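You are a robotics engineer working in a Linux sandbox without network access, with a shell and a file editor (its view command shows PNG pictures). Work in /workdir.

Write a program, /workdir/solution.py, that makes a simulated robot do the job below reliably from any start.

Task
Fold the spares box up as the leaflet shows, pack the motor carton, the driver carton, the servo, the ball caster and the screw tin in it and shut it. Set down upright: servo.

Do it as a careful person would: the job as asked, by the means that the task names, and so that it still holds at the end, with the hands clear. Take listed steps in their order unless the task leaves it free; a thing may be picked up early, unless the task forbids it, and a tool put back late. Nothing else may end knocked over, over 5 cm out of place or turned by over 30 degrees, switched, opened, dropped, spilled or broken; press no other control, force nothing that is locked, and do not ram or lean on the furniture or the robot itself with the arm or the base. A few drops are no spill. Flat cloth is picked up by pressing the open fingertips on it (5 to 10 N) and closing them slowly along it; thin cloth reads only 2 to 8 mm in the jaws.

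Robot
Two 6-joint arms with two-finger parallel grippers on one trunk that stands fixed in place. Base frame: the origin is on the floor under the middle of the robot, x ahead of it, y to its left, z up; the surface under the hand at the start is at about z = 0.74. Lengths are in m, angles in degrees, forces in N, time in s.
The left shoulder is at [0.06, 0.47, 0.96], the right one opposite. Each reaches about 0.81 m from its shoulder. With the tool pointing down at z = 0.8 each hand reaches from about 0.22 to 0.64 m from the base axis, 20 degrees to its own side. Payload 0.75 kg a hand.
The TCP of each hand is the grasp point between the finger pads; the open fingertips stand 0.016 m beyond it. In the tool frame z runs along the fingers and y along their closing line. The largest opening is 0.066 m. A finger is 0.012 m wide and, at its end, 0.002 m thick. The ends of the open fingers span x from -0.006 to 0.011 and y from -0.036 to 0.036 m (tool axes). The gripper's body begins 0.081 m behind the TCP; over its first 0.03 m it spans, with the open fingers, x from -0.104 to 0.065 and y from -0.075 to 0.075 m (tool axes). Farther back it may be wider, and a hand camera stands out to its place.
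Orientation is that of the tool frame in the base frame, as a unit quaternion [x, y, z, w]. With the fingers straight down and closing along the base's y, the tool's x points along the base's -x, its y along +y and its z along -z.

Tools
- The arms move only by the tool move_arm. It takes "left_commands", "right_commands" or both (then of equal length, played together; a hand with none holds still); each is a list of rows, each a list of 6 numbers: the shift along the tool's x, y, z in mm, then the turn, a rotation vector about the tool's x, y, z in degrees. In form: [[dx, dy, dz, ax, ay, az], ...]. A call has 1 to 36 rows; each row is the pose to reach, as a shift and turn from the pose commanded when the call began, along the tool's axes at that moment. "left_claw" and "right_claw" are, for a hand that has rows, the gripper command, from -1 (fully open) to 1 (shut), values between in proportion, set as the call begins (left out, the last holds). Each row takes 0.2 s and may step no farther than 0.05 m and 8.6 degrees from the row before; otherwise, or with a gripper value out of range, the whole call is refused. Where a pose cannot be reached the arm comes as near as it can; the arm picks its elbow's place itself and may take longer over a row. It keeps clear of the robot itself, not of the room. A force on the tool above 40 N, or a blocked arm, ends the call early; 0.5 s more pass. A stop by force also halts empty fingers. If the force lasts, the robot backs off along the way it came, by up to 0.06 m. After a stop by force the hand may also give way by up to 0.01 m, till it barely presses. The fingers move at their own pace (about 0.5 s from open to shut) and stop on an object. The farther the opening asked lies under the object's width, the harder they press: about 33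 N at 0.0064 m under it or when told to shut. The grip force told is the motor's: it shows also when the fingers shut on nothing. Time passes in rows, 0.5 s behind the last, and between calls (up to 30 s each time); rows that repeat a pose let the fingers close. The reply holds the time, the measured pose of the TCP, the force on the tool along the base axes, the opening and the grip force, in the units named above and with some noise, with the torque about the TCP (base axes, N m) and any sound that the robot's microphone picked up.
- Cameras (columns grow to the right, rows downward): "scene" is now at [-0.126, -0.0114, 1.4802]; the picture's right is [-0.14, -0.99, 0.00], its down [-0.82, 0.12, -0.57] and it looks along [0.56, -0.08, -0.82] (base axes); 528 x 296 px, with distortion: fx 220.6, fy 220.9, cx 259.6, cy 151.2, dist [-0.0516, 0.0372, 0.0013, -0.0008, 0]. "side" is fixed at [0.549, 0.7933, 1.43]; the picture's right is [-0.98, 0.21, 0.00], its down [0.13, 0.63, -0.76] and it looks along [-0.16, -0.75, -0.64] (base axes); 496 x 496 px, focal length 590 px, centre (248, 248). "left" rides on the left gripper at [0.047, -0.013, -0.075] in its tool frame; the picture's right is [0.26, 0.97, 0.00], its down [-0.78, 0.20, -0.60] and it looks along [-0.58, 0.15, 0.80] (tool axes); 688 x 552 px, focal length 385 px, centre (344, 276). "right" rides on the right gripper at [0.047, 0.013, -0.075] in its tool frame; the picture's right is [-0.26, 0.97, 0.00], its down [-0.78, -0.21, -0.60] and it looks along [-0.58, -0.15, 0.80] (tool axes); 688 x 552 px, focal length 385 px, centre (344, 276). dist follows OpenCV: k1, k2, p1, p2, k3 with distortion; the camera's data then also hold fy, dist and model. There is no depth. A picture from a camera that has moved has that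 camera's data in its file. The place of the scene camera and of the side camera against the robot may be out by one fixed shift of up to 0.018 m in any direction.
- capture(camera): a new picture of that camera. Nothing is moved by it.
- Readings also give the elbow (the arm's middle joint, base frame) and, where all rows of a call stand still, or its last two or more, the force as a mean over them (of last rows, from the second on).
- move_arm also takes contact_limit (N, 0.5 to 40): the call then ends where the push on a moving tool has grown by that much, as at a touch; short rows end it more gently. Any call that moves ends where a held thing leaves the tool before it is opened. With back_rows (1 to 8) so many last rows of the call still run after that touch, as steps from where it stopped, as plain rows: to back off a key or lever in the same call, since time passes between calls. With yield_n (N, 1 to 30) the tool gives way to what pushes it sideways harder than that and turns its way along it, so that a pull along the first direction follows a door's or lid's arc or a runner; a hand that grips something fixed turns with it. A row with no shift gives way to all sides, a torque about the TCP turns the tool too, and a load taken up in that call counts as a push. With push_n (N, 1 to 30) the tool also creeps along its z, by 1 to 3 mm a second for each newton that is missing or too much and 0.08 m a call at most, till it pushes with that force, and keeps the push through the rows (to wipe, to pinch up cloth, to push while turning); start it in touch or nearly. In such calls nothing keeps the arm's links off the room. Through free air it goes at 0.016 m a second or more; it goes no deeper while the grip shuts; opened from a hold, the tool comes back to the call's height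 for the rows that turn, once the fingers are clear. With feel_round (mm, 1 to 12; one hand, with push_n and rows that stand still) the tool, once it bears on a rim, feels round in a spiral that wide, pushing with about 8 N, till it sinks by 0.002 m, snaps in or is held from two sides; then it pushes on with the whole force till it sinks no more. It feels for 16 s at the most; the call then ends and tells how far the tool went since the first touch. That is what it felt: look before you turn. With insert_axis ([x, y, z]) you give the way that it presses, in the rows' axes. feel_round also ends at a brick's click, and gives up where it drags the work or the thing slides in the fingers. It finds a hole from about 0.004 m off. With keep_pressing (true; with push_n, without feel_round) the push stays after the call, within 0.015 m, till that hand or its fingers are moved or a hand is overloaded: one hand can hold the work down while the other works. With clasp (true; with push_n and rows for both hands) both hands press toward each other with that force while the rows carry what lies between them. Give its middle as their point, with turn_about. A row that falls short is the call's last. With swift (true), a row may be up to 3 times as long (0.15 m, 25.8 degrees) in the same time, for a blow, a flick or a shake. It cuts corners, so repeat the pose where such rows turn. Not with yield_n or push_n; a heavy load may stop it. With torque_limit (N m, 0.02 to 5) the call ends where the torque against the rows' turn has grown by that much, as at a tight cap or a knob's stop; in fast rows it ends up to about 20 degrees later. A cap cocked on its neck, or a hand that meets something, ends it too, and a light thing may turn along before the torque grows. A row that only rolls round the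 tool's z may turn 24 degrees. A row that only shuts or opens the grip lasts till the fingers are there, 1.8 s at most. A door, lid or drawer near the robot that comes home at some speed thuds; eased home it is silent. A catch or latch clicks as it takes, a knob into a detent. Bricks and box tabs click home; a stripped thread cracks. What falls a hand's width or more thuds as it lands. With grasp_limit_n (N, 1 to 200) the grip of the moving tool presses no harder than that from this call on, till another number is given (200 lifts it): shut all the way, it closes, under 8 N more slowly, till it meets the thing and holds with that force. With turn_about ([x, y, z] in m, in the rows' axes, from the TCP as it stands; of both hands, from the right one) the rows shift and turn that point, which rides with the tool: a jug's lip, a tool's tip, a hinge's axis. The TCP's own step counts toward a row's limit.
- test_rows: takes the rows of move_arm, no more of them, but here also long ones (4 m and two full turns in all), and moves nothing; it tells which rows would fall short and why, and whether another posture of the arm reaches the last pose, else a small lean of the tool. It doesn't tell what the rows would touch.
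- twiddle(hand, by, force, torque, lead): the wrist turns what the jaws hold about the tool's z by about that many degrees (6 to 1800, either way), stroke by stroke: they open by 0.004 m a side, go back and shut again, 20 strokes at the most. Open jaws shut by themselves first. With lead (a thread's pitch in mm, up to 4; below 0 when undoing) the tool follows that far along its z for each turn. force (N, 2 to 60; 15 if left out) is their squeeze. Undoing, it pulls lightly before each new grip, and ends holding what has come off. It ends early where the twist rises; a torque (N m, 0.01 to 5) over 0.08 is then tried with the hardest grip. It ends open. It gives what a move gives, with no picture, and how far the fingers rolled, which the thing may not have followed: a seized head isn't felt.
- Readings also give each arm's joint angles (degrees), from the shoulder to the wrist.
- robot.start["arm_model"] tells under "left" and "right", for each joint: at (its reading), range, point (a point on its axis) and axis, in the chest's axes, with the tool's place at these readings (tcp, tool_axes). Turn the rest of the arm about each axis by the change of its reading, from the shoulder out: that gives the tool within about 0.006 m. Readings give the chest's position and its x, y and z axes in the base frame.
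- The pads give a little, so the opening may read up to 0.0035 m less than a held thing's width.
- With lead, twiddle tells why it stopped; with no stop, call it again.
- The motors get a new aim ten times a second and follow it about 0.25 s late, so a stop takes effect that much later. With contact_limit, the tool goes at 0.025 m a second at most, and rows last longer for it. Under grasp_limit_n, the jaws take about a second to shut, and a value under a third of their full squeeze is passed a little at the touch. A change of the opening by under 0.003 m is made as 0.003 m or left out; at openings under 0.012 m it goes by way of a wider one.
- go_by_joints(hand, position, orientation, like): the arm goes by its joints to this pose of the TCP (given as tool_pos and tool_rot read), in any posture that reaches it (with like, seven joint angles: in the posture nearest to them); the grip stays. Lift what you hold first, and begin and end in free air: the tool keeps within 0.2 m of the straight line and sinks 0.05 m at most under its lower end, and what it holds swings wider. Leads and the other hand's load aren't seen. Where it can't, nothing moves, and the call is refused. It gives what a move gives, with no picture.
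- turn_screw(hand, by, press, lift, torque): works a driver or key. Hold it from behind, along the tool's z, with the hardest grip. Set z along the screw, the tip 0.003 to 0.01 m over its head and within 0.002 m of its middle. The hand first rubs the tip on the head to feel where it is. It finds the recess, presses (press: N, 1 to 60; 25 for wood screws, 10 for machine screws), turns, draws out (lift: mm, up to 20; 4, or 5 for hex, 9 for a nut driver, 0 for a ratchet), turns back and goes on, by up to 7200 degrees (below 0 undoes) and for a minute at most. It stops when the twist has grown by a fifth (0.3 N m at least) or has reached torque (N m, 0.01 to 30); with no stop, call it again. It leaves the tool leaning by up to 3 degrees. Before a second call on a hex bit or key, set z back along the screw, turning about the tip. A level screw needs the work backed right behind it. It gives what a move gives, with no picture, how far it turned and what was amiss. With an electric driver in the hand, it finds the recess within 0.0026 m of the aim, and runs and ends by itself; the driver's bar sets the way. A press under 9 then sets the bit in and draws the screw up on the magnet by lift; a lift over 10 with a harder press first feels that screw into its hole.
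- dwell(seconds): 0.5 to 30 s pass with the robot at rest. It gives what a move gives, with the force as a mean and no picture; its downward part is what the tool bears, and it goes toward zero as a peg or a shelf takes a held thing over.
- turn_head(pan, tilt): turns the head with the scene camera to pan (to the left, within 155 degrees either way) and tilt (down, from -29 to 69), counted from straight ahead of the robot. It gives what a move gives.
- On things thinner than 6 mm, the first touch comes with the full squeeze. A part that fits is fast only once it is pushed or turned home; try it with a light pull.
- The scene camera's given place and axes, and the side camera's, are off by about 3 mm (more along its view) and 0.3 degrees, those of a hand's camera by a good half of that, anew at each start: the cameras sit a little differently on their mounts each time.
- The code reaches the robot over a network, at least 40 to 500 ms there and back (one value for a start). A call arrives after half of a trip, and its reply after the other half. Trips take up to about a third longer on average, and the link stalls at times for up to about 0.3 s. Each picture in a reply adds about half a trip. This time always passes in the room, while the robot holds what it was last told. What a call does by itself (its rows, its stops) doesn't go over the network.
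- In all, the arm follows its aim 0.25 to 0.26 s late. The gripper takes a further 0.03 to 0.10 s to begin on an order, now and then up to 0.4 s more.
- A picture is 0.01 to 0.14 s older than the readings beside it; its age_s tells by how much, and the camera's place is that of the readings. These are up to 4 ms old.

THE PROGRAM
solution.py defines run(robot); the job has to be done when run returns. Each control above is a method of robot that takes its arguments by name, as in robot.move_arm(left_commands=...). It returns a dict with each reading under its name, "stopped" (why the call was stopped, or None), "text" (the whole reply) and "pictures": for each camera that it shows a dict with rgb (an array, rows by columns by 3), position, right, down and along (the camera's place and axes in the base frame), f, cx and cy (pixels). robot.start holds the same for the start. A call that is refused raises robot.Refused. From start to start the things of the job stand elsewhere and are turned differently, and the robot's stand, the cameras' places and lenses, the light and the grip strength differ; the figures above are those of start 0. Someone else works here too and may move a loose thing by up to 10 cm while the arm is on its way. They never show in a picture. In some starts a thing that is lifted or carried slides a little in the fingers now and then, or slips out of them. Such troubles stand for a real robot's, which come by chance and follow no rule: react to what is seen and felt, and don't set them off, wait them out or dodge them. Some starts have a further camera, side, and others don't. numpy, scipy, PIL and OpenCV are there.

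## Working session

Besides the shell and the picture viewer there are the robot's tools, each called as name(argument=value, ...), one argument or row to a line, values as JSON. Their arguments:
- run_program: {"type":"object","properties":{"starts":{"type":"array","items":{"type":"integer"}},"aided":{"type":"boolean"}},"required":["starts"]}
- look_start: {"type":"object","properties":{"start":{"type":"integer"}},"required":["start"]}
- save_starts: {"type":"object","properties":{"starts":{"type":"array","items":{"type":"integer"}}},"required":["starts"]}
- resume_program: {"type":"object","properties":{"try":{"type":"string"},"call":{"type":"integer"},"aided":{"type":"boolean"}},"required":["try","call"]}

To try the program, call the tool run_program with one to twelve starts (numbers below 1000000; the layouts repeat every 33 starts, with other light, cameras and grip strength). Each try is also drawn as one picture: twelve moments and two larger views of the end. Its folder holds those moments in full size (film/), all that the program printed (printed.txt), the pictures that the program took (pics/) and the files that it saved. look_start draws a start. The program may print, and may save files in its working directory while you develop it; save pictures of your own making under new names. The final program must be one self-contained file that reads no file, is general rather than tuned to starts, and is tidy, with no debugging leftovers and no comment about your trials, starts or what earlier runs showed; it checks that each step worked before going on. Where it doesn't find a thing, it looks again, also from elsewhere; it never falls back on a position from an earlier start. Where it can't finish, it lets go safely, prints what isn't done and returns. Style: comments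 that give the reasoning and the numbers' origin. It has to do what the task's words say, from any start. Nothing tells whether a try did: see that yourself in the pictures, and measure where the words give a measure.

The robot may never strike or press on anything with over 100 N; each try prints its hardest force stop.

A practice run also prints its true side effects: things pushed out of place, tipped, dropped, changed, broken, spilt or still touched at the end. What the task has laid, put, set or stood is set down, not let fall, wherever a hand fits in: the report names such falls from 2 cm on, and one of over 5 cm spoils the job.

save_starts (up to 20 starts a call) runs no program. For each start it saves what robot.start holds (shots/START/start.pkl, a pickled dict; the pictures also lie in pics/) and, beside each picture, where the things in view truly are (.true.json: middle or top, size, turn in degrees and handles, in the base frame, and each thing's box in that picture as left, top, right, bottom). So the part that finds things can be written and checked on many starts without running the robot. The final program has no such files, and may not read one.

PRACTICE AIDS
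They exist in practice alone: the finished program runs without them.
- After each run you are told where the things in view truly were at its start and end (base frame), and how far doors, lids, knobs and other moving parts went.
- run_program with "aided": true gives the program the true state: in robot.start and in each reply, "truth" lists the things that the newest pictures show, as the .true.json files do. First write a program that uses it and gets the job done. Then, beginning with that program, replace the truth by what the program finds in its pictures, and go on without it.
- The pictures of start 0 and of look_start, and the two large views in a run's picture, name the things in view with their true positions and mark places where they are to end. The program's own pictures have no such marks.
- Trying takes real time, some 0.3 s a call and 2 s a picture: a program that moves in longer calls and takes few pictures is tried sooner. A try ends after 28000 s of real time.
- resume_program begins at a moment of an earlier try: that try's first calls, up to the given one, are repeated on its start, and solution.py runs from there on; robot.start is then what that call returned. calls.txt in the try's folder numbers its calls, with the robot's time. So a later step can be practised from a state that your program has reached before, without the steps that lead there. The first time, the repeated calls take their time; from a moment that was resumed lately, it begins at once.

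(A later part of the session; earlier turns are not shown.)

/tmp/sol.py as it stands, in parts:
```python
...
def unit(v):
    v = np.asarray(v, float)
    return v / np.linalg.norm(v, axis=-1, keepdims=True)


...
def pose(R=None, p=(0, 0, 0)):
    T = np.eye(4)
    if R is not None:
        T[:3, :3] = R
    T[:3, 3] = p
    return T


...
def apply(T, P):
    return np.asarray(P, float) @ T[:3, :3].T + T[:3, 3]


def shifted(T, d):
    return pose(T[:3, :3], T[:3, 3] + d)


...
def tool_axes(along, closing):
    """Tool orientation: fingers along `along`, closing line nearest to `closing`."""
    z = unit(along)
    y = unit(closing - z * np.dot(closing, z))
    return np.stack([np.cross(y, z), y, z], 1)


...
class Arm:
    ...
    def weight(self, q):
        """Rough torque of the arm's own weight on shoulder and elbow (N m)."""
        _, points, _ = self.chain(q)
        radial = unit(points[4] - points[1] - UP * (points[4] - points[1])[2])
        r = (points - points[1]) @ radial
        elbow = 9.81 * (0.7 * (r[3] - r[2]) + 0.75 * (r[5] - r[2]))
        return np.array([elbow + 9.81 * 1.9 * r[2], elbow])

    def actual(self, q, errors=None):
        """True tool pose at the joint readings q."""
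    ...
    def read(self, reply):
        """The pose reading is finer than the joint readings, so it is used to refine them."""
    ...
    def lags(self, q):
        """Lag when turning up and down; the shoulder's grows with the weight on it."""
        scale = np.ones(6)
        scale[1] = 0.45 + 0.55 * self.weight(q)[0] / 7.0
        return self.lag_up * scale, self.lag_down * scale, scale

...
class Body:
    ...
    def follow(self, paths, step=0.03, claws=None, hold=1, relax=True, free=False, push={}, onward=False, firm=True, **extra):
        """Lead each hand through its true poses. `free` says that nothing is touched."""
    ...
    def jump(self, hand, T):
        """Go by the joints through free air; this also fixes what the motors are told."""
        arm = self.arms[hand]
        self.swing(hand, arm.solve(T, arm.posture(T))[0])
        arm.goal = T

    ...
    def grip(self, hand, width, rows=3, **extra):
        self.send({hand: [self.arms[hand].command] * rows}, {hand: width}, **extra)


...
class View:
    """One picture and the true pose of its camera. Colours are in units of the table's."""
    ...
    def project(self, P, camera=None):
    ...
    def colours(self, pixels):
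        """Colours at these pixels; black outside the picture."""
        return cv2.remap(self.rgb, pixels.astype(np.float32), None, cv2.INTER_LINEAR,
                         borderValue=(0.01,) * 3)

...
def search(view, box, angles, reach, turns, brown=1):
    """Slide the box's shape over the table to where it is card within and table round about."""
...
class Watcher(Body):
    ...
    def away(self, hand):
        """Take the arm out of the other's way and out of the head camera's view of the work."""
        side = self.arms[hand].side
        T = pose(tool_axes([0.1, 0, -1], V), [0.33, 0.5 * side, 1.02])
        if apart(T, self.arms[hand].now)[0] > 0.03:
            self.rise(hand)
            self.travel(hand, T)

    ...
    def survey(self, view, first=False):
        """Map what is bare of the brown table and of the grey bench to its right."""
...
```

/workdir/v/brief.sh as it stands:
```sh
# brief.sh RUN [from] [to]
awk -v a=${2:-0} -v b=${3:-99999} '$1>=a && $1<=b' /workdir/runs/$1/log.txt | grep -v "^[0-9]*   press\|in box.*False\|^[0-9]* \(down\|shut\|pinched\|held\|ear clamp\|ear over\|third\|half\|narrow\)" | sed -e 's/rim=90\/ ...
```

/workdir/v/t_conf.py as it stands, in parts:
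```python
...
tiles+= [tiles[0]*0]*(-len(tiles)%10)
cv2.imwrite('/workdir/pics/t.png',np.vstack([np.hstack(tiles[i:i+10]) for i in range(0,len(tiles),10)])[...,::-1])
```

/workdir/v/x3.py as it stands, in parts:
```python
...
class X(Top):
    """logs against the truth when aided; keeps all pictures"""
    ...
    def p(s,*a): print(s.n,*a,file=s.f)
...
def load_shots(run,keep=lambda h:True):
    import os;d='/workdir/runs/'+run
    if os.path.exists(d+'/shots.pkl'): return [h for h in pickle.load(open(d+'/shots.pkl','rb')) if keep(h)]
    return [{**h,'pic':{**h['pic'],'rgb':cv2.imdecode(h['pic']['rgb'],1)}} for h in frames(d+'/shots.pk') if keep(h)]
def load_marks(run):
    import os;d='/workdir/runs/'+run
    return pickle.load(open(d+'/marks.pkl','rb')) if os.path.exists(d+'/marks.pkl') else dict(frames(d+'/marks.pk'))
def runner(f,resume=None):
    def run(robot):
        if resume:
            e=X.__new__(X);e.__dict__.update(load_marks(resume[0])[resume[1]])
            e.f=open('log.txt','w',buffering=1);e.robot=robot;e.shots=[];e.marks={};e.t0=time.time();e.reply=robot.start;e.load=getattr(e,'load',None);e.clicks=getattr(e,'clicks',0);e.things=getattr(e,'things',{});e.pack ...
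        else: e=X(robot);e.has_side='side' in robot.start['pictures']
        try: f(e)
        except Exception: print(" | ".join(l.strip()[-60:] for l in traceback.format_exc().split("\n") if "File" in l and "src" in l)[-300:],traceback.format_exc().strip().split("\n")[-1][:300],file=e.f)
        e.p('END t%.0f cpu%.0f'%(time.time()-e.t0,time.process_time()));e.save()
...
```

```bash
cd /workdir; cat > v/t_front.py <<'EOF'
import sys,re,glob
for d in sorted(sum([glob.glob('/workdir/runs/%s*'%r) for r in sys.argv[1:]],[])):
    st={};o=d[-7:]+' ';on=False;np_=0;first=True
    for l in open(d+'/log.txt'):
        if ' look ' in l:
            for k,v in re.findall(r'(\w+)=[-\d]+/([-\d]+)',l): st[k]=int(v)
        else:
            for k,v in re.findall(r'(\w+)=(-?\d+)',l): st[k]=int(v)
        if 'MARK 3' in l: on=True
        if 'MARK 4' in l: o+=' OK';break
        if not on: continue
        w=l.split()[1];f=lambda:'%s/%s/%s'%(st.get('front'),st.get('rim',0),st.get('inner',0))
        if w=='tipped': o+='t%s:%s '%(re.search(r't(\d+)\)',l)[1],st['front'])
        if w=='look' and first: o+='rest%s '%st['front'];first=False
        if w in('third','half','narrow','squeezed','slid','pressed'): o+=w[0]+f()+' '
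        if w=='press':
            np_+=1
            if np_ in(2,8,11): o+='p'+f()+' '
        if 'click' in l: o+='CLICK%d '%l.count('click')
        if 'UPSET' in l: o+='UPSET';break
    print(o[:230])
EOF
python v/t_front.py 058 059
```

```text
tart100 t49:38 rest20 t49/8/7 h74/7/6 p91/10/8 p91/79/13 p90/95/33 n90/97/47 s89/77/92 CLICK2 s90/80/100 p91/80/99  OK
tart101 t46:31 rest16 t49/9/8 h72/7/6 p91/12/9 p91/79/13 p91/75/30 n90/97/50 s90/76/92 s90/76/105 CLICK2 s90/81/100 p90/81/98  OK
tart102 t48:37 rest19 t49/8/7 h72/8/6 p91/11/9 p91/77/14 p88/97/47 n88/96/55 s90/70/110 CLICK2 s90/81/100 p90/81/99  OK
tart103 t47:35 rest18 t50/8/7 h73/8/7 p91/10/8 p91/78/12 p90/93/32 n89/95/50 s90/72/108 CLICK2 s90/83/97 p90/83/97  OK
tart104 t36:3 rest1 t32:1 t31:1 t32:1 t32:1 t31:1 t32:1 t35:1 
tart105 t48:38 rest20 t50/8/7 h73/8/7 p91/12/10 p91/73/15 p88/97/39 n88/95/51 s90/71/109 s90/71/107 s89/74/96 s89/80/100 CLICK2 s90/82/98 s90/83/97 s90/83/97 s89/83/96 s89/83/96 s89/84/96 s89/84/96 s89/84/96 s89/84/96 s89/84/95 s8
tart106 t49:38 rest20 t49/7/6 h73/7/6 p91/11/9 p91/80/13 p91/92/22 n89/97/52 s90/70/110 CLICK2 s90/81/99 p90/81/99  OK
tart107 t47:37 rest19 t50/9/8 h75/7/6 p91/11/9 p91/79/13 p91/72/34 n89/89/41 s90/71/109 s90/70/109 s90/74/106 CLICK2 s90/82/98 p90/82/98  OK
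tart108 t48:37 rest19 t51/8/7 h74/8/7 p91/12/10 p91/70/17 p91/81/44 n89/95/49 s89/74/106 CLICK2 s89/84/96 p90/84/96  OK
tart109 t50:40 rest21 t52/8/6 h74/8/6 p91/12/10 p91/78/13 p91/73/42 n88/94/56 s90/72/108 CLICK2 s90/82/97 p90/82/97  OK
tart110 t48:36 rest18 t51/8/7 h74/6/5 p91/12/10 p91/79/14 p88/97/48 n88/97/50 s88/78/89 s88/73/98 s90/76/105 CLICK2 s90/83/97 p91/83/97  OK
start99 t46:32 rest16 t49/9/8 h72/8/7 p91/11/9 p91/78/13 p89/95/36 n88/97/48 s88/90/72 s88/77/92 s89/74/96 s89/70/107 CLICK2 s90/82/99 p90/82/98  OK
tart111 t42:23 rest10 t47/10/9 h73/8/7 p91/12/10 p91/80/13 p91/86/31 n91/97/45 s89/96/63 s89/94/66 s89/92/68 s89/90/71 s89/86/77 UPSET
tart112 t46:34 rest12 t52/8/7 h74/7/7 p91/11/9 p91/82/13 p89/97/32 n89/97/47 s89/80/87 s89/70/106 s89/70/108 s89/70/108 CLICK2 s89/80/100 p89/88/91 p89/88/91  OK
tart113 t50:39 rest20 t50/8/7 h73/7/6 p91/11/9 p91/81/13 p88/96/33 n88/96/51 s90/70/110 CLICK2 s90/81/99 p90/86/94 p90/87/92  OK
tart114 t49:38 rest20 t52/8/7 h76/7/6 p91/12/10 p91/70/17 p91/68/37 n89/92/58 s90/73/107 CLICK2 s90/82/98 UPSET
tart115 t48:39 rest15 t51/7/6 h74/7/6 p91/10/8 p91/80/13 p89/96/36 n89/94/47 s90/72/109 s90/78/103 CLICK2 s90/82/98 p90/84/95 p90/86/93  OK
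tart116 t41:22 rest10 t48/9/8 h72/8/6 p91/10/9 p91/78/13 p88/96/31 n88/97/41 s88/95/65 s88/89/73 s88/86/77 s88/85/79 s88/83/83 t40/56/47 h40/56/47 UPSET
tart117 t43:25 rest12 t49/9/8 h74/8/7 p91/11/9 p91/80/13 p88/96/36 n88/96/49 s88/76/93 s89/73/98 s89/72/102 s89/72/103 s89/72/103 t39/55/58 h39/55/58 UPSET
tart118 t48:38 rest14 t52/7/6 h73/7/6 p91/11/9 p91/70/19 p91/67/39 n88/92/60 s90/72/108 CLICK2 s90/82/98 p90/84/95 p90/84/95  OK
tart119 t49:40 rest21 t50/7/6 h72/7/6 p91/11/9 p91/79/13 p91/72/44 n88/94/56 s90/71/109 s90/80/101 CLICK2 s90/82/99 p90/83/96 p90/83/96  OK
tart120 t47:36 rest16 t49/8/7 h73/8/7 p91/11/9 p91/80/13 p91/88/35 n88/96/55 s90/70/110 s90/79/101 CLICK2 s90/83/98 p90/84/95 p90/88/91  OK
tart121 t49:39 rest19 t50/8/7 h73/7/7 p91/11/9 p91/80/13 p89/95/43 n88/96/48 s88/77/92 s90/77/105 CLICK2 s90/82/98 p90/88/92 p90/88/91  OK
tart122 t45:31 rest11 t50/9/8 h73/7/6 p91/11/9 p91/79/13 p88/97/31 n88/97/47 s88/75/95 s88/71/102 s88/73/99 CLICK2 s90/82/98 p90/82/96 p90/85/94  OK
```

```bash
cd /workdir; s=114; a=$(grep "UPSET" runs/059_start$s/log.txt | head -1| cut -d' ' -f1); W=200 sh v/brief.sh 059_start$s $((a-8)) $((a+75)) | grep -v "inspect\|find "; echo; grep -h -B3 "UPSET the box has been moved" runs/059_start11[1-3]/log.txt | cut -c1-120 | head -20
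```

```text
432 squeezed (0.398 0.077 1 t1) tip[-20, -73, 15] F[-4, -7, -4] w8.3 nS=89 front=90 fS=88 rim=73 inner=107
437 # heard: click, click
437 slid (0.398 0.076 0) tip[-21, -73, 23] F[-1, -3, 9] w10.1 rim=82 inner=98
439 split right 2
439 split right 1
440 split right 1
440 split right 0
440 UPSET the right arm finds no way (0.397 0.076 0) 
445 things screw[-88,-283,10] ball [158,-227,11] motor[194,-302,15] drive[50,-298,9] servo[-9,-304,15]
446 look err(-0.6 -1.5 0.6) front=88/89 rim=0/82 inner=1/97 nS=78/89 nFE=80/90 nBE=80/84 fS=78/89 fFE=80/90 (0.395 0.079 1)
450 UPSET the box does not look as it should (0.397 0.076 0) 
453 things screw[-88,-283,10] ball [158,-227,11] motor[194,-302,15] drive[50,-298,9] servo[-9,-304,15]
454 look err(-0.8 -1.5 0.5) front=88/89 rim=0/82 inner=1/97 nS=78/89 nFE=80/90 nBE=80/84 fS=78/89 fFE=80/90 (0.394 0.079 1)
458 UPSET the box does not look as it should (0.397 0.076 0) 
461 things screw[-88,-283,10] ball [158,-227,11] motor[194,-302,15] drive[50,-298,9] servo[-9,-304,15]
462 look err(-0.5 -1.5 0.6) front=88/89 rim=0/82 inner=1/97 nS=78/89 nFE=80/90 nBE=80/84 fS=78/89 fFE=80/90 (0.395 0.079 1)
466 look err(-1.4 -1.5 0.4) front=88/89 rim=45/82 inner=9/97 nS=78/89 nFE=80/90 nBE=80/84 fS=78/89 fFE=80/90 (0.394 0.079 0)
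469 pressed (0.397 0.076 0) tip[-5, -68, 48] F[8, 14, 20] w65.4 nFE=91 rim=88 inner=91 fFE=91
470 pressed (0.397 0.076 0) tip[-5, -68, 48] F[-13, -15, 18] w65.5 
477 look err(-0.0 -3.4 0.3) nBE=80/84 (0.394 0.075 0)
477 MARK 4 roll the front wall over and lock it t869
489 tipped (0.383 0.139 0 t84) tip[2, 93, 154] F[1, 1, 0] w8.7 back=82 fBE=89 rim=87 inner=94
496 look err(-0.4 -4.3 0.4) back=34/36 lid=5/2 (0.378 0.057 -1)
496 MARK 5 crease the back wall t923
507 wing clamp (0.382 0.057 -20) tip[-112, 200, 95] F[2, 1, 1] w1.8 back=36 lid=2 fBE=84 nFE=90 rim=83 inner=97 fFE=90
508 wing over (0.384 0.055 -21) tip[-66, 195, 103] F[-8, 6, -1] w2.9 lid=-6 nW=142 flap=-13

526 look err(8.4 -1.0 1.6) front=90/51 rim=90/56 inner=107/43 nS=89/78 nFE=89/85 nBE=80/84 fS=89/78 fFE=89/84 (0.402 0.0
541 look err(8.1 -0.7 1.5) front=90/51 rim=90/56 inner=107/43 nS=89/78 nFE=89/85 nBE=80/84 fS=89/78 fFE=89/83 (0.397 0.0
545 bare 119 (0.389 0.108 0) nS=78 back=-0 nFE=76 front=31 rim=55 inner=43 fS=78 nW=1 fFE=73
545 UPSET the box has been moved (0.389 0.108 0) 
--
632 over (0.363 0.000 0) tip[-47, 38, 61] F[-10, -19, 1] w40.8 
634 put (0.363 0.000 0) tip[-46, 41, 12] F[-8, -16, 0] w40.8 
639 bare 74 (0.363 0.000 0) 
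639 UPSET the box has been moved (0.363 0.000 0) 
--
579 over (0.363 0.000 0) tip[-47, 38, 60] F[-10, -22, 0] w40.8 
582 put (0.363 0.000 0) tip[-45, 41, 10] F[8, 13, 2] w40.8 
588 bare 68 (0.363 0.000 0) 
588 UPSET the box has been moved (0.363 0.000 0) 
```

```bash
cd /workdir; for s in 118 120; do echo == $s; a=$(grep "MARK 8" runs/059_start$s/log.txt | cut -d' ' -f1);  grep -v "in box\|  press" runs/059_start$s/log.txt | awk -v a=$a '($1<a+215) && ($1>a || /servo/ && !/find|things/)' | grep -v " over \| put " | sed 's/(0\.[0-9]* [-0-9.]* [-0-9]*)//' | cut -c1-170 | head -60; done
```

```text
== 118
90 inspect servo 0.37  
93 inspect servo 0.43  
117 inspect servo 0.45  
138 inspect servo 0.45  
228 inspect servo 0.45  nS=78 nBE=8
319 inspect servo 0.45  fS=78 fBE=8
368 inspect servo 0.45  fS=78 fFE=80
416 inspect servo 0.44  nS=78 nFE=79
505 inspect servo 0.44  nFE=90 rim=85 inner=94 nW=1 fFE=90
530 inspect servo 0.45  back=35 rim=82 inner=97 fBE=84 lid=2
558 inspect servo 0.45  flap=-3 nW=86 lid=2
652 look err(1.6 -2.3 0.6) rim=90/81 inner=90/98 back=32/35 lid=5/2 
663 inspect servo 0.44  back=35 inner=98 flap=61 lid=2
667 inspect screw tin 0.84  
671 before screw tin 0.84 0.0  
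673 got  tip[-78, -143, 8] F[-2, -2, 0] w40.9 
682 bare 67  
682 UPSET the box has been moved  
684 things screw[-45,38,13] ball [-15,-153,11] motor[217,-86,15] drive[108,-176,9] servo[51,-99,15]
685 look err(1.5 -4.3 0.0) rim=90/81 inner=90/98 back=32/35 lid=5/2 
689 look err(1.6 -2.8 0.5) rim=90/81 inner=90/98 back=32/35 lid=5/2 
700 inspect servo 0.45  
704 inspect ball caster 0.84  
708 before ball caster 0.81 1.4  
710 got  tip[-18, -150, 7] F[4, 3, -1] w23.8 
726 inspect motor carton 0.78  
730 before motor carton 0.77 1.4  
733 UPSET the fingers do not get down beside the motor carton  
737 things screw[-45,38,13] ball [6,39,14] motor[217,-86,15] drive[108,-176,9] servo[51,-99,15]
738 look err(1.8 -4.3 0.1) rim=90/81 inner=90/98 back=32/35 lid=5/2 
742 look err(1.9 -2.6 0.6) rim=90/81 inner=90/98 back=32/35 lid=5/2 
753 inspect servo 0.45  
757 inspect motor carton 0.79  
761 before motor carton 0.78 1.4  
765 got  tip[217, -85, 11] F[20, 17, 0] w33.0 
782 inspect servo 0.45  
786 inspect motor carton 0.78  
790 before motor carton 0.78 1.0  
794 got  tip[223, -154, 4] F[2, 2, -1] w29.4 
811 inspect driver carton 0.84  
815 before driver carton 0.83 1.4  
817 got  tip[106, -174, 8] F[-1, 0, 0] w41.2 
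826 bare 72  
826 UPSET the box has been moved  
828 things screw[-45,39,13] ball [6,39,14] motor[53,7,18] drive[-43,-27,12] servo[50,-107,15]
829 look err(2.8 -3.8 -0.4) rim=90/81 inner=90/98 back=32/35 lid=5/2 
833 look err(1.0 -3.0 -0.3) rim=90/81 inner=90/98 back=32/35 lid=5/2 
844 inspect servo 0.45  
848 inspect servo 0.46  
== 120
83 inspect servo 0.18  
86 inspect servo 0.70  
189 inspect servo 0.71  
193 before servo 0.84 1.4  
679 look err(-1.5 -2.9 -0.8) rim=90/82 inner=90/97 
690 inspect screw tin 0.84  flap=61 inner=97 lid=5
694 before screw tin 0.83 1.0  
697 got  tip[-68, -145, 8] F[0, 0, 1] w41.0 
705 bare 77  
705 UPSET the box has been moved  
707 things screw[-46,34,13] ball [42,-155,11] motor[243,-266,15] drive[173,-166,9] servo[79,-275,19] t11
708 look err(-1.5 -3.7 -1.2) rim=90/82 inner=90/97 
712 look err(-1.1 -2.8 -0.8) rim=90/82 inner=90/97 
723 inspect ball caster 0.84  
727 before ball caster 0.83 1.0  
730 got  tip[45, -148, 8] F[1, 1, 0] w23.8 
747 inspect motor carton 0.85  
751 before motor carton 0.84 0.0  
755 got  tip[246, -258, 8] F[-21, -8, 0] w29.4 
772 inspect driver carton 0.86  
776 before driver carton 0.86 1.4  
779 UPSET the fingers do not get down beside the driver carton  
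783 things screw[-46,34,13] ball [7,36,14] motor[51,5,18] drive[172,-166,9] servo[78,-275,19] t11
784 look err(-1.5 -3.8 -1.0) rim=90/82 inner=90/97 
788 look err(-0.2 -2.9 -0.6) rim=90/82 inner=90/97 
799 inspect driver carton 0.87  
803 before driver carton 0.87 1.4  
806 got  tip[174, -161, 7] F[14, 9, 2] w41.0 
823 inspect servo 0.37  
831 find servo 0.69  
834 inspect servo 0.37  
834 find servo 0.39  
837 inspect servo 0.48  
841 inspect servo 0.34  
849 find servo 0.69  
852 inspect servo 0.37  
852 find servo 0.39  
855 inspect servo 0.49  
859 inspect servo 0.34  
867 find servo 0.70  
870 inspect servo 0.36  
870 find servo 0.39  
873 inspect servo 0.49  
```

```bash
cd /workdir/v; cat > show.py <<'EOF'
"""show.py RUN:call[:x,y,size] ... -> pics/t.png"""
from x3 import *
tiles=[]
for a in sys.argv[1:]:
    run,n,*c=a.split(':');S=load_shots(run,lambda h:h['n']<=int(n) and h['n']>int(n)-4)[-1];im=S['pic']['rgb']
    if c: x,y,w=map(int,c[0].split(','));im=im[max(y-w,0):y+w,max(x-w,0):x+w]
    im=cv2.resize(im,(int(400*im.shape[1]/im.shape[0]),400)).copy();cv2.putText(im,'%s:%d'%(run[-3:],S['n']),(4,16),0,.6,(255,255,0),2);tiles.append(im)
W=1500;rows=[[]]
for t in tiles:
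    if sum(x.shape[1] for x in rows[-1])+t.shape[1]>W: rows.append([])
    rows[-1].append(t)
rows=[np.hstack(r) for r in rows];w=max(r.shape[1] for r in rows)
cv2.imwrite('/workdir/pics/t.png',np.vstack([np.pad(r,((0,0),(0,w-r.shape[1]),(0,0))) for r in rows])[...,::-1])
EOF
python show.py 059_start118:90 059_start118:93 059_start118:848 059_start120:86 059_start120:823 059_start120:837; W=150 sh brief.sh 059_start120 186 205; grep -n "MARK cal" ../runs/059_start120/log.txt
```

```text
189 inspect servo 0.71 (0.366 0.163 -14) 
193 before servo 0.84 1.4 (0.366 0.163 -14) 
197 got (0.366 0.163 -14) tip[141, -197, 5] F[4, 4, 0] w19.2 
198 over (0.366 0.163 -14) tip[181, -403, 46] F[13, 7, -6] w19.2 
201 put (0.366 0.163 -14) tip[182, -404, 9] F[-3, 0, 4] w19.2 
2:70 MARK calibrated t97
```

View /workdir/pics/t.png

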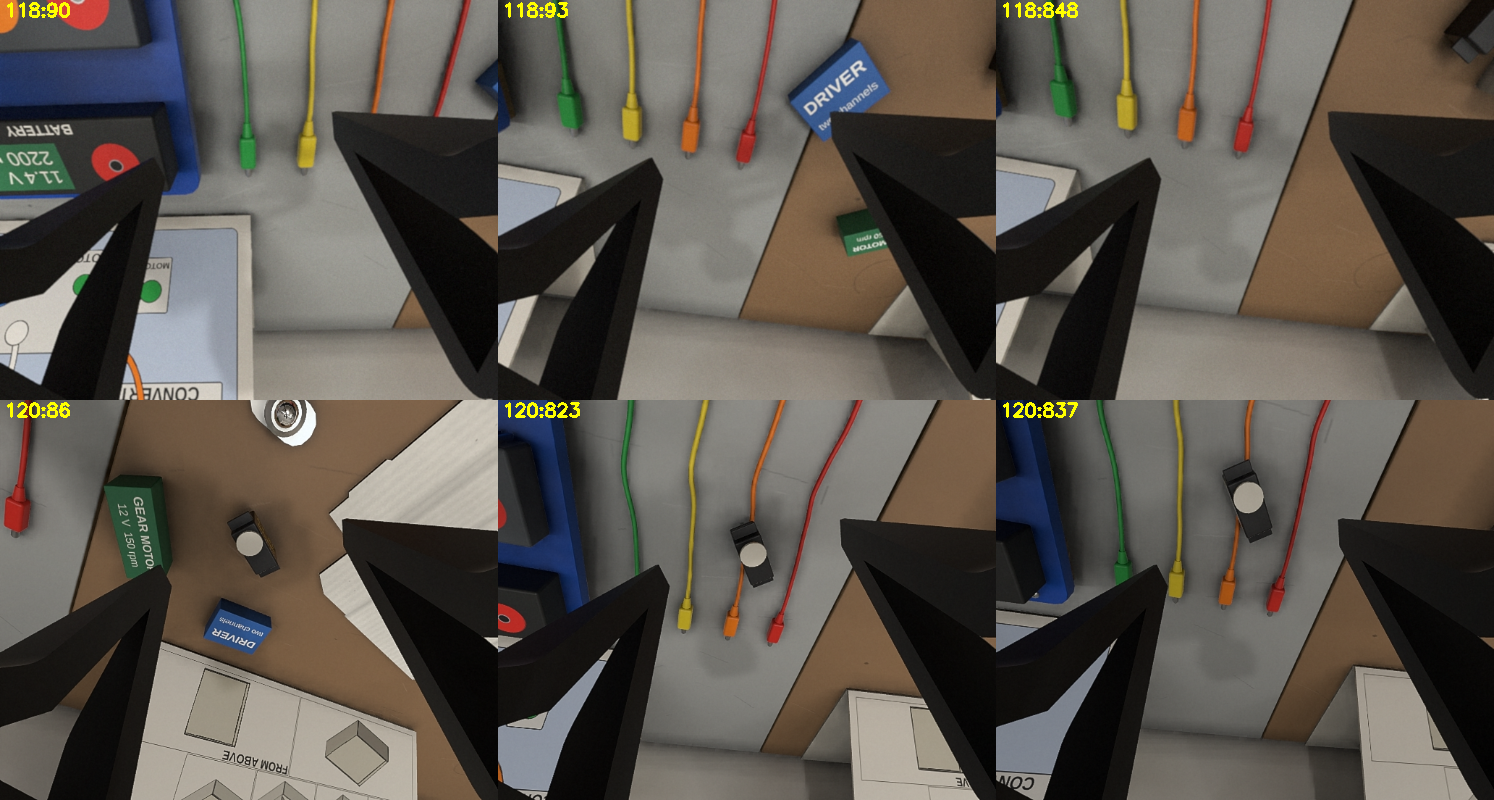

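```bash
cd /workdir/v; cat > t_plain.py <<'EOF'
from x3 import *
tiles=[]
for run in sys.argv[1:]:
    M=load_marks(run);e=X.__new__(X);e.__dict__.update(M[min(M)])
    s=load_shots(run,lambda h:h['cam']=='scene' and h['n']>min(M))[0];v=View(s['pic'],s['camera']);e.survey(v)
    im=np.uint8(np.clip(v.colours(v.project(GRID))[...,::-1]*(70,95,125),0,255));m=im.copy();m[~e.plain]//=3;m[e.ground>0,2]=200
    tiles.append(np.vstack([cv2.resize(x[40:190,10:170][::-1,::-1],None,fx=2.3,fy=2.3,interpolation=0) for x in (im,m)]))
cv2.imwrite('/workdir/pics/t.png',np.hstack(tiles))
EOF
python t_plain.py 059_start120 059_start118 059_start122 059_start119; for s in 119 122; do echo == $s; a=$(grep "MARK cal" ../runs/059_start$s/log.txt | cut -d' ' -f1);  grep  "UPSET\| got \| put \|things\|before\|# stop\|MARK [08]" ../runs/059_start$s/log.txt | sed 's/(0\.[0-9]* [-0-9.]* [-0-9]*)//;s/; the commanded.*//' | cut -c1-130 | head -44; done
```

```text
== 119
132 # stopped in row 2 (left hand): the held thing left the tool
162 # stopped in row 10 (left hand): the held thing left the tool
188 MARK 0 raise the near side wall t327
213 # stopped in row 2 (left hand): the held thing left the tool
244 # stopped in row 6 (left hand): the held thing left the tool
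334 # stopped in row 4 (left hand): the force on the tool passed its limit at 40 N (the readings are from after the stop)
334 UPSET stopped in row 4 (left hand): the force on the tool passed its limit at 40 N (the readings are from after the stop)
340 things screw[-63,-357,10] ball [7,-357,11] motor[197,-327,15] drive[305,-342,9] servo[75,-352,15]
554 MARK 8 crease the lid's flap t1217
585 before screw tin 0.84 0.0  
587 got  tip[-58, -179, 7] F[-1, 0, 0] w40.9 
590 put  tip[-46, 39, 9] F[-8, -16, 1] w40.9 
596 UPSET the box has been moved  
598 things screw[-46,35,13] ball [12,-188,11] motor[204,-171,15] drive[310,-193,9] servo[80,-187,15]
618 before ball caster 0.83 0.0  
620 got  tip[11, -185, 6] F[-2, -2, -1] w23.5 
624 put  tip[5, 41, 9] F[-10, -16, -1] w23.7 
641 before motor carton 0.78 1.0  
645 got  tip[205, -166, 8] F[-5, -3, 0] w29.4 
648 put  tip[51, 9, 7] F[17, 24, 1] w29.4 
666 before driver carton 0.78 0.0  
669 UPSET the fingers do not get down beside the driver carton  
673 things screw[-46,35,13] ball [6,38,14] motor[52,6,18] drive[310,-193,9] servo[80,-187,15]
693 before driver carton 0.81 0.0  
697 got  tip[310, -187, 20] F[-2, 0, 0] w0.0 
697 UPSET the driver carton is not between the fingers  
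701 things screw[-46,35,13] ball [6,38,14] motor[52,6,18] drive[338,-191,9] servo[80,-187,15]
728 before servo 0.88 1.0  
730 got  tip[80, -183, 7] F[2, 2, -1] w19.1 
733 put  tip[6, -20, 10] F[3, 4, 0] w19.1 
== 122
102 before screw tin 0.82 1.4  
104 got  tip[6, -225, 6] F[0, 0, 0] w40.7 
105 # stopped in row 5 (right hand): the held thing left the tool
105 UPSET stopped in row 5 (right hand): the held thing left the tool
109 things screw[-8,-222,10] ball [21,-295,11] motor[235,-120,15] drive[170,-198,9] servo[304,-173,15]
128 before motor carton 0.72 3.6  
131 UPSET the fingers do not get down beside the motor carton  
135 things screw[-8,-222,10] ball [21,-295,11] motor[235,-120,15] drive[170,-198,9] servo[304,-173,15]
150 before driver carton 0.84 1.4  
152 got  tip[171, -197, 6] F[1, 1, 0] w41.2 
155 put  tip[194, -251, 7] F[2, 3, -1] w41.2 
167 before screw tin 0.83 1.4  
169 got  tip[-7, -220, 7] F[1, 2, 0] w40.7 
172 put  tip[90, -283, 8] F[-2, -3, -1] w40.7 
184 before motor carton 0.74 1.4  
187 UPSET the fingers do not get down beside the motor carton  
191 things screw[88,-285,10] ball [21,-295,11] motor[235,-120,15] drive[193,-252,9] servo[304,-173,15]
206 before motor carton 0.72 3.6  
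210 got  tip[235, -115, 8] F[-10, -8, 0] w29.4 
213 put  tip[379, -286, 8] F[-4, -2, -1] w29.4 
253 # stopped in row 2 (left hand): the held thing left the tool
311 MARK 0 raise the near side wall t472
338 # stopped in row 2 (left hand): the held thing left the tool
546 # stopped in row 4 (right hand): the held thing left the tool
549 # stopped in row 1 (right hand): the held thing left the tool
551 # stopped in row 1 (right hand): the held thing left the tool
676 MARK 8 crease the lid's flap t1295
708 before screw tin 0.83 1.0  
711 got  tip[-9, -144, 7] F[-1, -1, -1] w40.7 
712 # stopped in row 11 (right hand): the held thing left the tool
712 UPSET stopped in row 11 (right hand): the held thing left the tool
716 things screw[-38,-29,13] ball [-77,-135,11] motor[256,-259,15] drive[99,-157,9] servo[231,-123,15]
761 before screw tin 0.76 4.1  
763 got  tip[-38, -24, 10] F[1, 1, 0] w40.9 
766 put  tip[-46, 40, 9] F[-6, -12, -2] w40.9 
771 UPSET the box has been moved  
773 things screw[-47,35,13] ball [-77,-135,11] motor[256,-259,15] drive[99,-157,9] servo[231,-123,15]
793 before ball caster 0.81 1.0  
795 got  tip[-75, -129, 8] F[-1, -1, 0] w23.7 
798 put  tip[5, 42, 9] F[7, 13, 0] w23.7 
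815 before motor carton 0.02 28.3  
815 UPSET the motor carton has been moved  
819 things screw[-47,35,13] ball [4,38,14] motor[266,-309,15] drive[99,-157,9] servo[231,-123,15]
846 before motor carton 0.80 1.0  
```

View /workdir/pics/t.png

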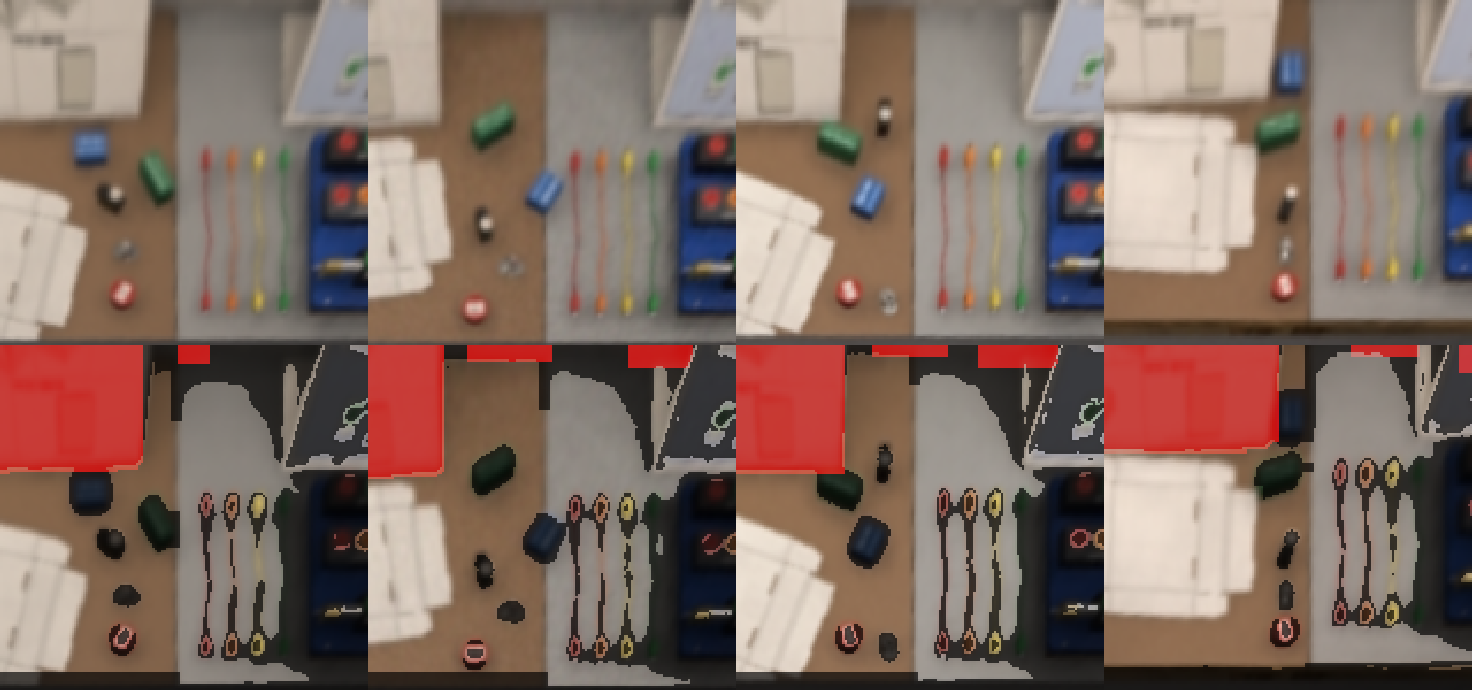

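```bash
cd /workdir; sed -n '128,132p' runs/059_start122/calls.txt | cut -c1-300; ls runs/059_start122; ls runs/059_start122/pics | tail -5; grep -n "UPSET the fingers" runs/059_start1*/log.txt | cut -c1-60 | head -12; cd v; python show.py 059_start122:128 059_start122:846 059_start119:666 059_start119:693 059_start120:776 059_start118:730
```

```text
128 174.4 s capture
129 176.4 s move_arm
130 177.6 s move_arm
131 178.8 s move_arm
132 180.0 s move_arm
calls.txt
film
film.png
log.txt
marks.pk
pics
printed.txt
shots.pk
solution.py
987_scene.png
990_right.json
990_right.png
994_right.json
994_right.png
runs/059_start114/log.txt:143:662 UPSET the fingers do not g
runs/059_start118/log.txt:154:733 UPSET the fingers do not g
runs/059_start119/log.txt:147:669 UPSET the fingers do not g
runs/059_start120/log.txt:172:779 UPSET the fingers do not g
runs/059_start122/log.txt:26:131 UPSET the fingers do not ge
runs/059_start122/log.txt:42:187 UPSET the fingers do not ge
runs/059_start122/log.txt:203:849 UPSET the fingers do not g
runs/059_start122/log.txt:211:876 UPSET the fingers do not g
runs/059_start122/log.txt:219:903 UPSET the fingers do not g
runs/059_start122/log.txt:229:932 UPSET the fingers do not g
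runs/059_start122/log.txt:237:959 UPSET the fingers do not g
runs/059_start122/log.txt:245:986 UPSET the fingers do not g
```

View /workdir/pics/t.png

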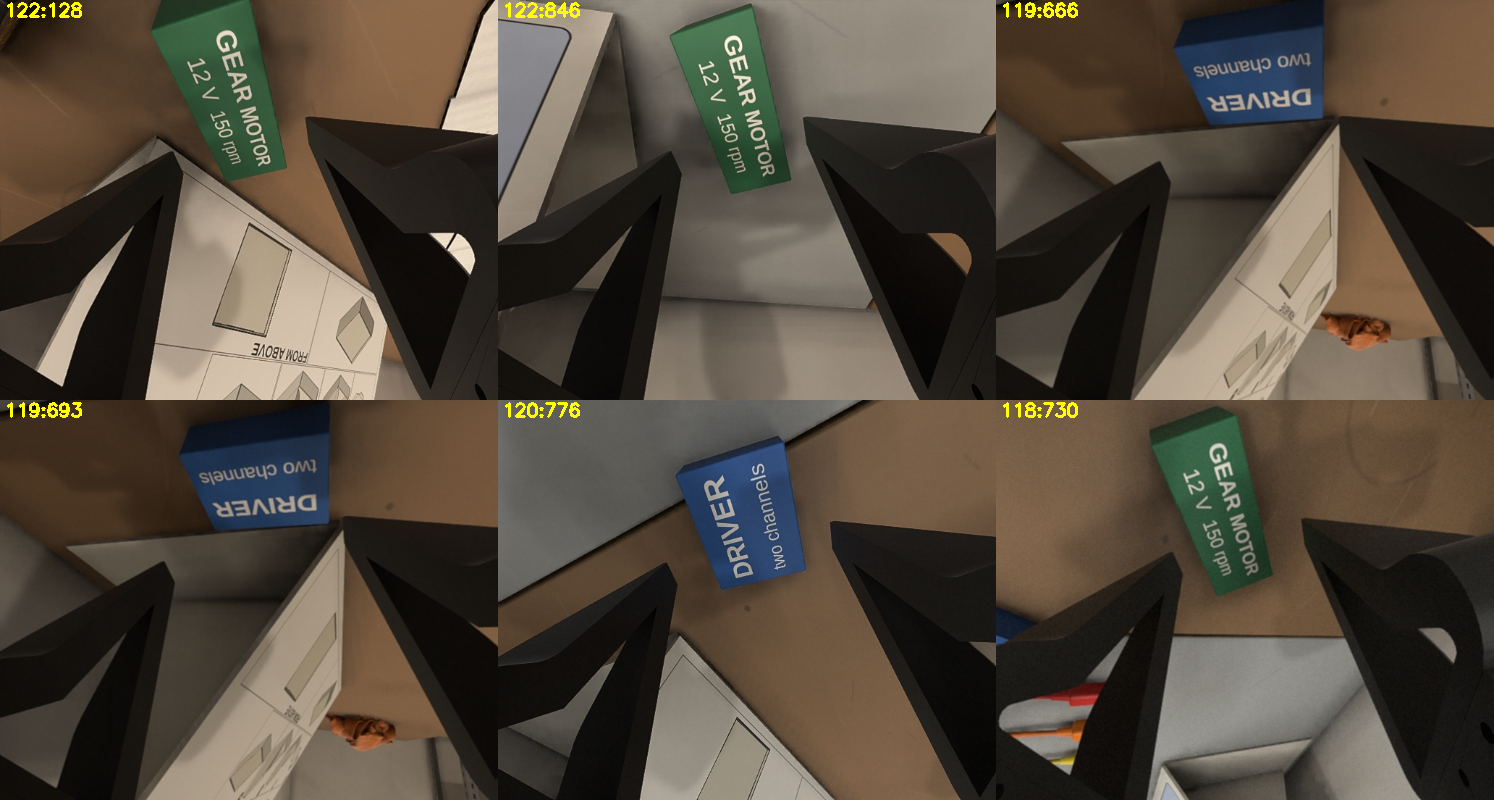

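```bash
cd /workdir/v; cat > /tmp/t.py <<'EOF'
import sys;sys.path.insert(0,'/workdir/v')
from x3 import *
import os
for d in sorted(glob.glob('/workdir/runs/059*')):
    run=os.path.basename(d);L=open(d+'/log.txt').read().split('\n')
    calls={int(l.split()[0]):(l,L[i+1]) for i,l in enumerate(L) if ' before ' in l}
    if not calls: continue
    M=load_marks(run);st=M[max(M)];arm=st['arms']['right']
    print(run,'lag',(arm.lag_up/DEG).round(2),(arm.lag_down/DEG).round(2))
    for s in load_shots(run,lambda h:h['n'] in calls):
        l,nx=calls[s['n']];name=[k for k in THINGS if k in l][0];T=arm.actual(s['q']['right']);p=apply(T,TIP)
        if name not in s['things']: continue
        c=apply(st['gauge'],s['things'][name]['centre']);d_=(p-c)*1000;out=np.hypot(*(c-arm.shoulder)[:2])
        if out>0.56 or 'UPSET' in nx: print('  ',s['n'],name[:5],'out%.2f lean%.0f'%(out,np.degrees(np.arccos(-T[2,2]))),'z%.0f'%((p[2]-TABLE)*1000),'dx%.0f dy%.0f'%tuple(T[:2,:2].T@d_[:2]),(s['q']['right']/DEG).round(),nx.split(')')[-1][:40] if 'got' in nx else nx[4:40])
EOF
python /tmp/t.py | head -70
```

```text
059_start111 lag [ 0.18 -0.22  0.12  0.39  0.3   0.15] [-0.22 -2.3  -0.74 -0.25 -0.31 -0.24]
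   133 drive out0.57 lean0 z38 dx0 dy-1 [ 36.  55.  53.  -0.  73. 118.]  tip[20, -245, 4] F[0, 0, 0] w41.0 
059_start112 lag [ 0.18 -0.16 -0.08  0.44  0.3   0.15] [-0.22 -2.3  -0.95 -0.25 -0.36 -0.31]
   684 motor out0.68 lean24 z42 dx2 dy-1 [ 30.  63.  39.  12.  54. 159.]  tip[267, -95, 5] F[-7, -4, -1] w29.4 
   718 motor out0.65 lean16 z43 dx4 dy2 [ 34.  63.  37.  10.  64. 155.]  tip[218, -68, 7] F[13, 8, 0] w29.4 
   742 drive out0.56 lean1 z46 dx-2 dy-2 [ 33.  54.  53.   3.  71. -54.]  tip[172, -155, 7] F[5, 3, 0] w41.1 
059_start113 lag [ 0.18 -0.2   0.12  0.54  0.3   0.19] [-0.22 -2.3  -0.89 -0.33 -0.39 -0.43]
   633 motor out0.68 lean40 z42 dx-4 dy-0 [ 37.  60.  50. -35.  42.  64.]  tip[291, -129, 9] F[1, 1, 0] w29.6 
059_start114 lag [ 0.18 -0.09  0.04  0.52  0.3   0.15] [-0.22 -2.3  -0.82 -0.25 -0.33 -0.37]
   634 ball  out0.59 lean0 z40 dx-1 dy1 [ 33.  62.  38.  -3.  80. 133.]  tip[192, -145, 6] F[-7, -5, -1] w23.8 
   659 motor out0.58 lean0 z47 dx1 dy-3 [  26.   60.   41.   -3.   79. -136.] UPSET the fingers do not get down be
   686 motor out0.58 lean0 z38 dx0 dy-2 [  26.   61.   41.   -2.   79. -133.]  tip[230, -219, 6] F[6, 3, 0] w29.5 
059_start115 lag [ 0.18 -0.05 -0.07  0.34  0.3   0.15] [-0.22 -2.3  -0.75 -0.25 -0.26 -0.23]
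   676 servo out0.57 lean8 z43 dx-3 dy2 [29. 51. 60.  2. 63. -1.]  tip[200, -184, 7] F[0, 0, -1] w19.2 
059_start117 lag [ 0.18 -0.12  0.11  0.27  0.3   0.15] [-0.22 -2.3  -0.95 -0.25 -0.19 -0.15]
   128 servo out0.60 lean8 z40 dx-3 dy-2 [ 45.  61.  41.   3.  73. -48.]  tip[170, -178, 6] F[-5, -5, 0] w19.0 
059_start118 lag [ 0.18 -0.22  0.09  0.4   0.3   0.15] [-0.22 -2.3  -0.8  -0.25 -0.3  -0.38]
   730 motor out0.64 lean17 z47 dx1 dy2 [ 40.  64.  35. -12.  66. 101.] UPSET the fingers do not get down be
   761 motor out0.64 lean16 z41 dx2 dy1 [ 40.  65.  34. -12.  67. 101.]  tip[217, -85, 11] F[20, 17, 0] w33.0 
   790 motor out0.61 lean8 z39 dx-1 dy0 [32. 62. 39. -2. 70.  2.]  tip[223, -154, 4] F[2, 2, -1] w29.4 
059_start119 lag [ 0.18 -0.29  0.13  0.48  0.3   0.15] [-0.22 -2.3  -0.57 -0.25 -0.51 -0.32]
   641 motor out0.59 lean0 z40 dx0 dy1 [ 30.  61.  40.   3.  79. -76.]  tip[205, -166, 8] F[-5, -3, 0] w29.4 
   666 drive out0.67 lean28 z49 dx-1 dy2 [ 18.  64.  37.  24.  59. -80.] UPSET the fingers do not get down be
   693 drive out0.67 lean27 z47 dx0 dy1 [ 18.  64.  36.  24.  60. -80.]  tip[310, -187, 20] F[-2, 0, 0] w0.0 
059_start120 lag [ 0.18 -0.14  0.27  0.68  0.3   0.15] [-0.22 -2.3  -0.69 -0.25 -0.46 -0.61]
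   98 ball  out0.50 lean0 z40 dx0 dy59 [50. 40. 82.  1. 58. -9.] PSET the ball caster has been moved 
   176 drive out0.65 lean32 z44 dx2 dy-1 [ 33.  63.  42.  33.  61. 109.]  tip[217, -140, 10] F[-3, -2, 0] w41.0 
   193 servo out0.57 lean0 z47 dx-2 dy0 [ 45.  55.  49.   1.  74. -10.]  tip[141, -197, 5] F[4, 4, 0] w19.2 
   751 motor out0.59 lean0 z38 dx4 dy1 [20. 62. 37.  1. 80.  0.]  tip[246, -258, 8] F[-21, -8, 0] w29.4 
   776 drive out0.57 lean0 z38 dx-1 dy2 [ 33.  56.  50.   2.  74. -44.] UPSET the fingers do not get down be
   803 drive out0.57 lean0 z38 dx1 dy2 [ 33.  56.  51.   2.  74. -44.]  tip[174, -161, 7] F[14, 9, 2] w41.0 
059_start121 lag [ 0.18 -0.17  0.12  0.37  0.3   0.16] [-0.22 -2.3  -0.84 -0.25 -0.32 -0.24]
   665 drive out0.66 lean24 z42 dx-3 dy2 [29. 64. 37. -8. 57. 25.]  tip[290, -163, 5] F[1, 0, 0] w54.0 
   694 drive out0.57 lean0 z42 dx0 dy1 [26. 57. 47.  4. 76. -3.]  tip[204, -205, 3] F[4, 2, -1] w41.0 
   723 servo out0.61 lean8 z41 dx-2 dy2 [33. 64. 34. -2. 76. 37.]  tip[216, -138, 9] F[-3, -2, 0] w19.2 
059_start122 lag [ 0.18 -0.06 -0.21  0.34  0.3   0.15] [-0.22 -2.3  -0.92 -0.25 -0.16 -0.15]
   128 motor out0.64 lean16 z41 dx-4 dy1 [ 39.  64.  35.   7.  66. -27.] UPSET the fingers do not get down be
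   184 motor out0.64 lean16 z43 dx-2 dy1 [ 39.  64.  35.   6.  66. -27.] UPSET the fingers do not get down be
   206 motor out0.64 lean16 z43 dx-5 dy0 [ 40.  64.  34.   7.  67. -27.]  tip[235, -115, 8] F[-10, -8, 0] w29.4 
   815 motor out0.58 lean0 z45 dx-12 dy54 [21. 64. 32. -1. 82.  2.] UPSET the motor carton has been move
   846 motor out0.58 lean0 z47 dx-4 dy1 [16. 61. 38. -1. 79. -3.] UPSET the fingers do not get down be
   873 motor out0.58 lean0 z39 dx-2 dy2 [16. 62. 38. -1. 79. -3.] UPSET the fingers do not get down be
   900 motor out0.58 lean0 z39 dx-2 dy2 [16. 62. 38. -1. 79. -3.] UPSET the fingers do not get down be
   929 motor out0.58 lean0 z41 dx-2 dy2 [16. 62. 38. -1. 80. -3.] UPSET the fingers do not get down be
   956 motor out0.58 lean1 z49 dx-5 dy1 [16. 62. 37. -1. 80. -3.] UPSET the fingers do not get down be
   983 motor out0.58 lean0 z39 dx-2 dy1 [16. 62. 38. -1. 79. -3.] UPSET the fingers do not get down be
   1010 motor out0.58 lean0 z39 dx-2 dy2 [16. 62. 38. -1. 79. -3.]  UPSET the fingers do not get down b
   1037 motor out0.58 lean0 z42 dx-2 dy1 [16. 62. 38. -1. 79. -3.]  UPSET the fingers do not get down b
   1064 motor out0.58 lean0 z41 dx-2 dy1 [16. 62. 37. -1. 80. -3.]  UPSET the fingers do not get down b
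   1091 motor out0.58 lean0 z46 dx-4 dy1 [16. 61. 38. -1. 79. -3.]  UPSET the fingers do not get down b
   1118 motor out0.58 lean0 z44 dx-4 dy1 [16. 62. 38. -1. 79. -3.]  UPSET the fingers do not get down b
   1145 motor out0.58 lean0 z45 dx-4 dy1 [16. 62. 38. -1. 79. -3.]  UPSET the fingers do not get down b
   1172 motor out0.58 lean0 z38 dx-2 dy0 [16. 62. 38. -1. 79. -3.]  UPSET the fingers do not get down b
```

```bash
cd /workdir; cat > solution.py <<'EOF'
import sys; sys.path.insert(0,'/workdir/v')
from x3 import *
def job(e):
    e.away('left');e.away('right');a=e.arms['right']
    def go(T,tag,**k):
        q0=a.q.copy();e.follow({'right':[T]},**k);q,lead,moved=a.aim;up,down,_=a.lags(q);c=(up+down)/2+lead*(up-down)/2
        e.p(tag,'w%.1f'%a.weight(q)[0],'q1 %.0f'%(q[1]/DEG),'step',((q-q0)[1:3]/DEG).round(2),'miss',((q-a.q)[1:3]/DEG).round(2),'lag',((c+q-a.q)[1:3]/DEG).round(2),'dz%.1f'%((a.now-T)[2,3]*1000))
    for out,ln in ((0.36,0),(0.48,0),(0.57,0),(0.63,16)):
        d=unit([1,0.55,0]);T=pose(tool_axes(np.tan(ln*DEG)*d-UP,np.cross(UP,d)),(a.shoulder+out*d)*(1,1,0)+UP*0.80)
        e.jump('right',shifted(T,UP*.06));e.p('jump dz%.1f'%((a.now-T)[2,3]*1000-60))
        go(shifted(T,UP*.035),'d25');z=a.now[2,3];e.grip('right',0.05);e.p('grip dz%.1f'%((a.now[2,3]-z)*1000));go(T,'d35',step=0.01);go(T,'again');go(T,'again');go(shifted(T,UP*.005),'u5');go(T,'d5');go(shifted(T,UP*.04),'u40')
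run=runner(job)
EOF
```

```text
(no output)
```

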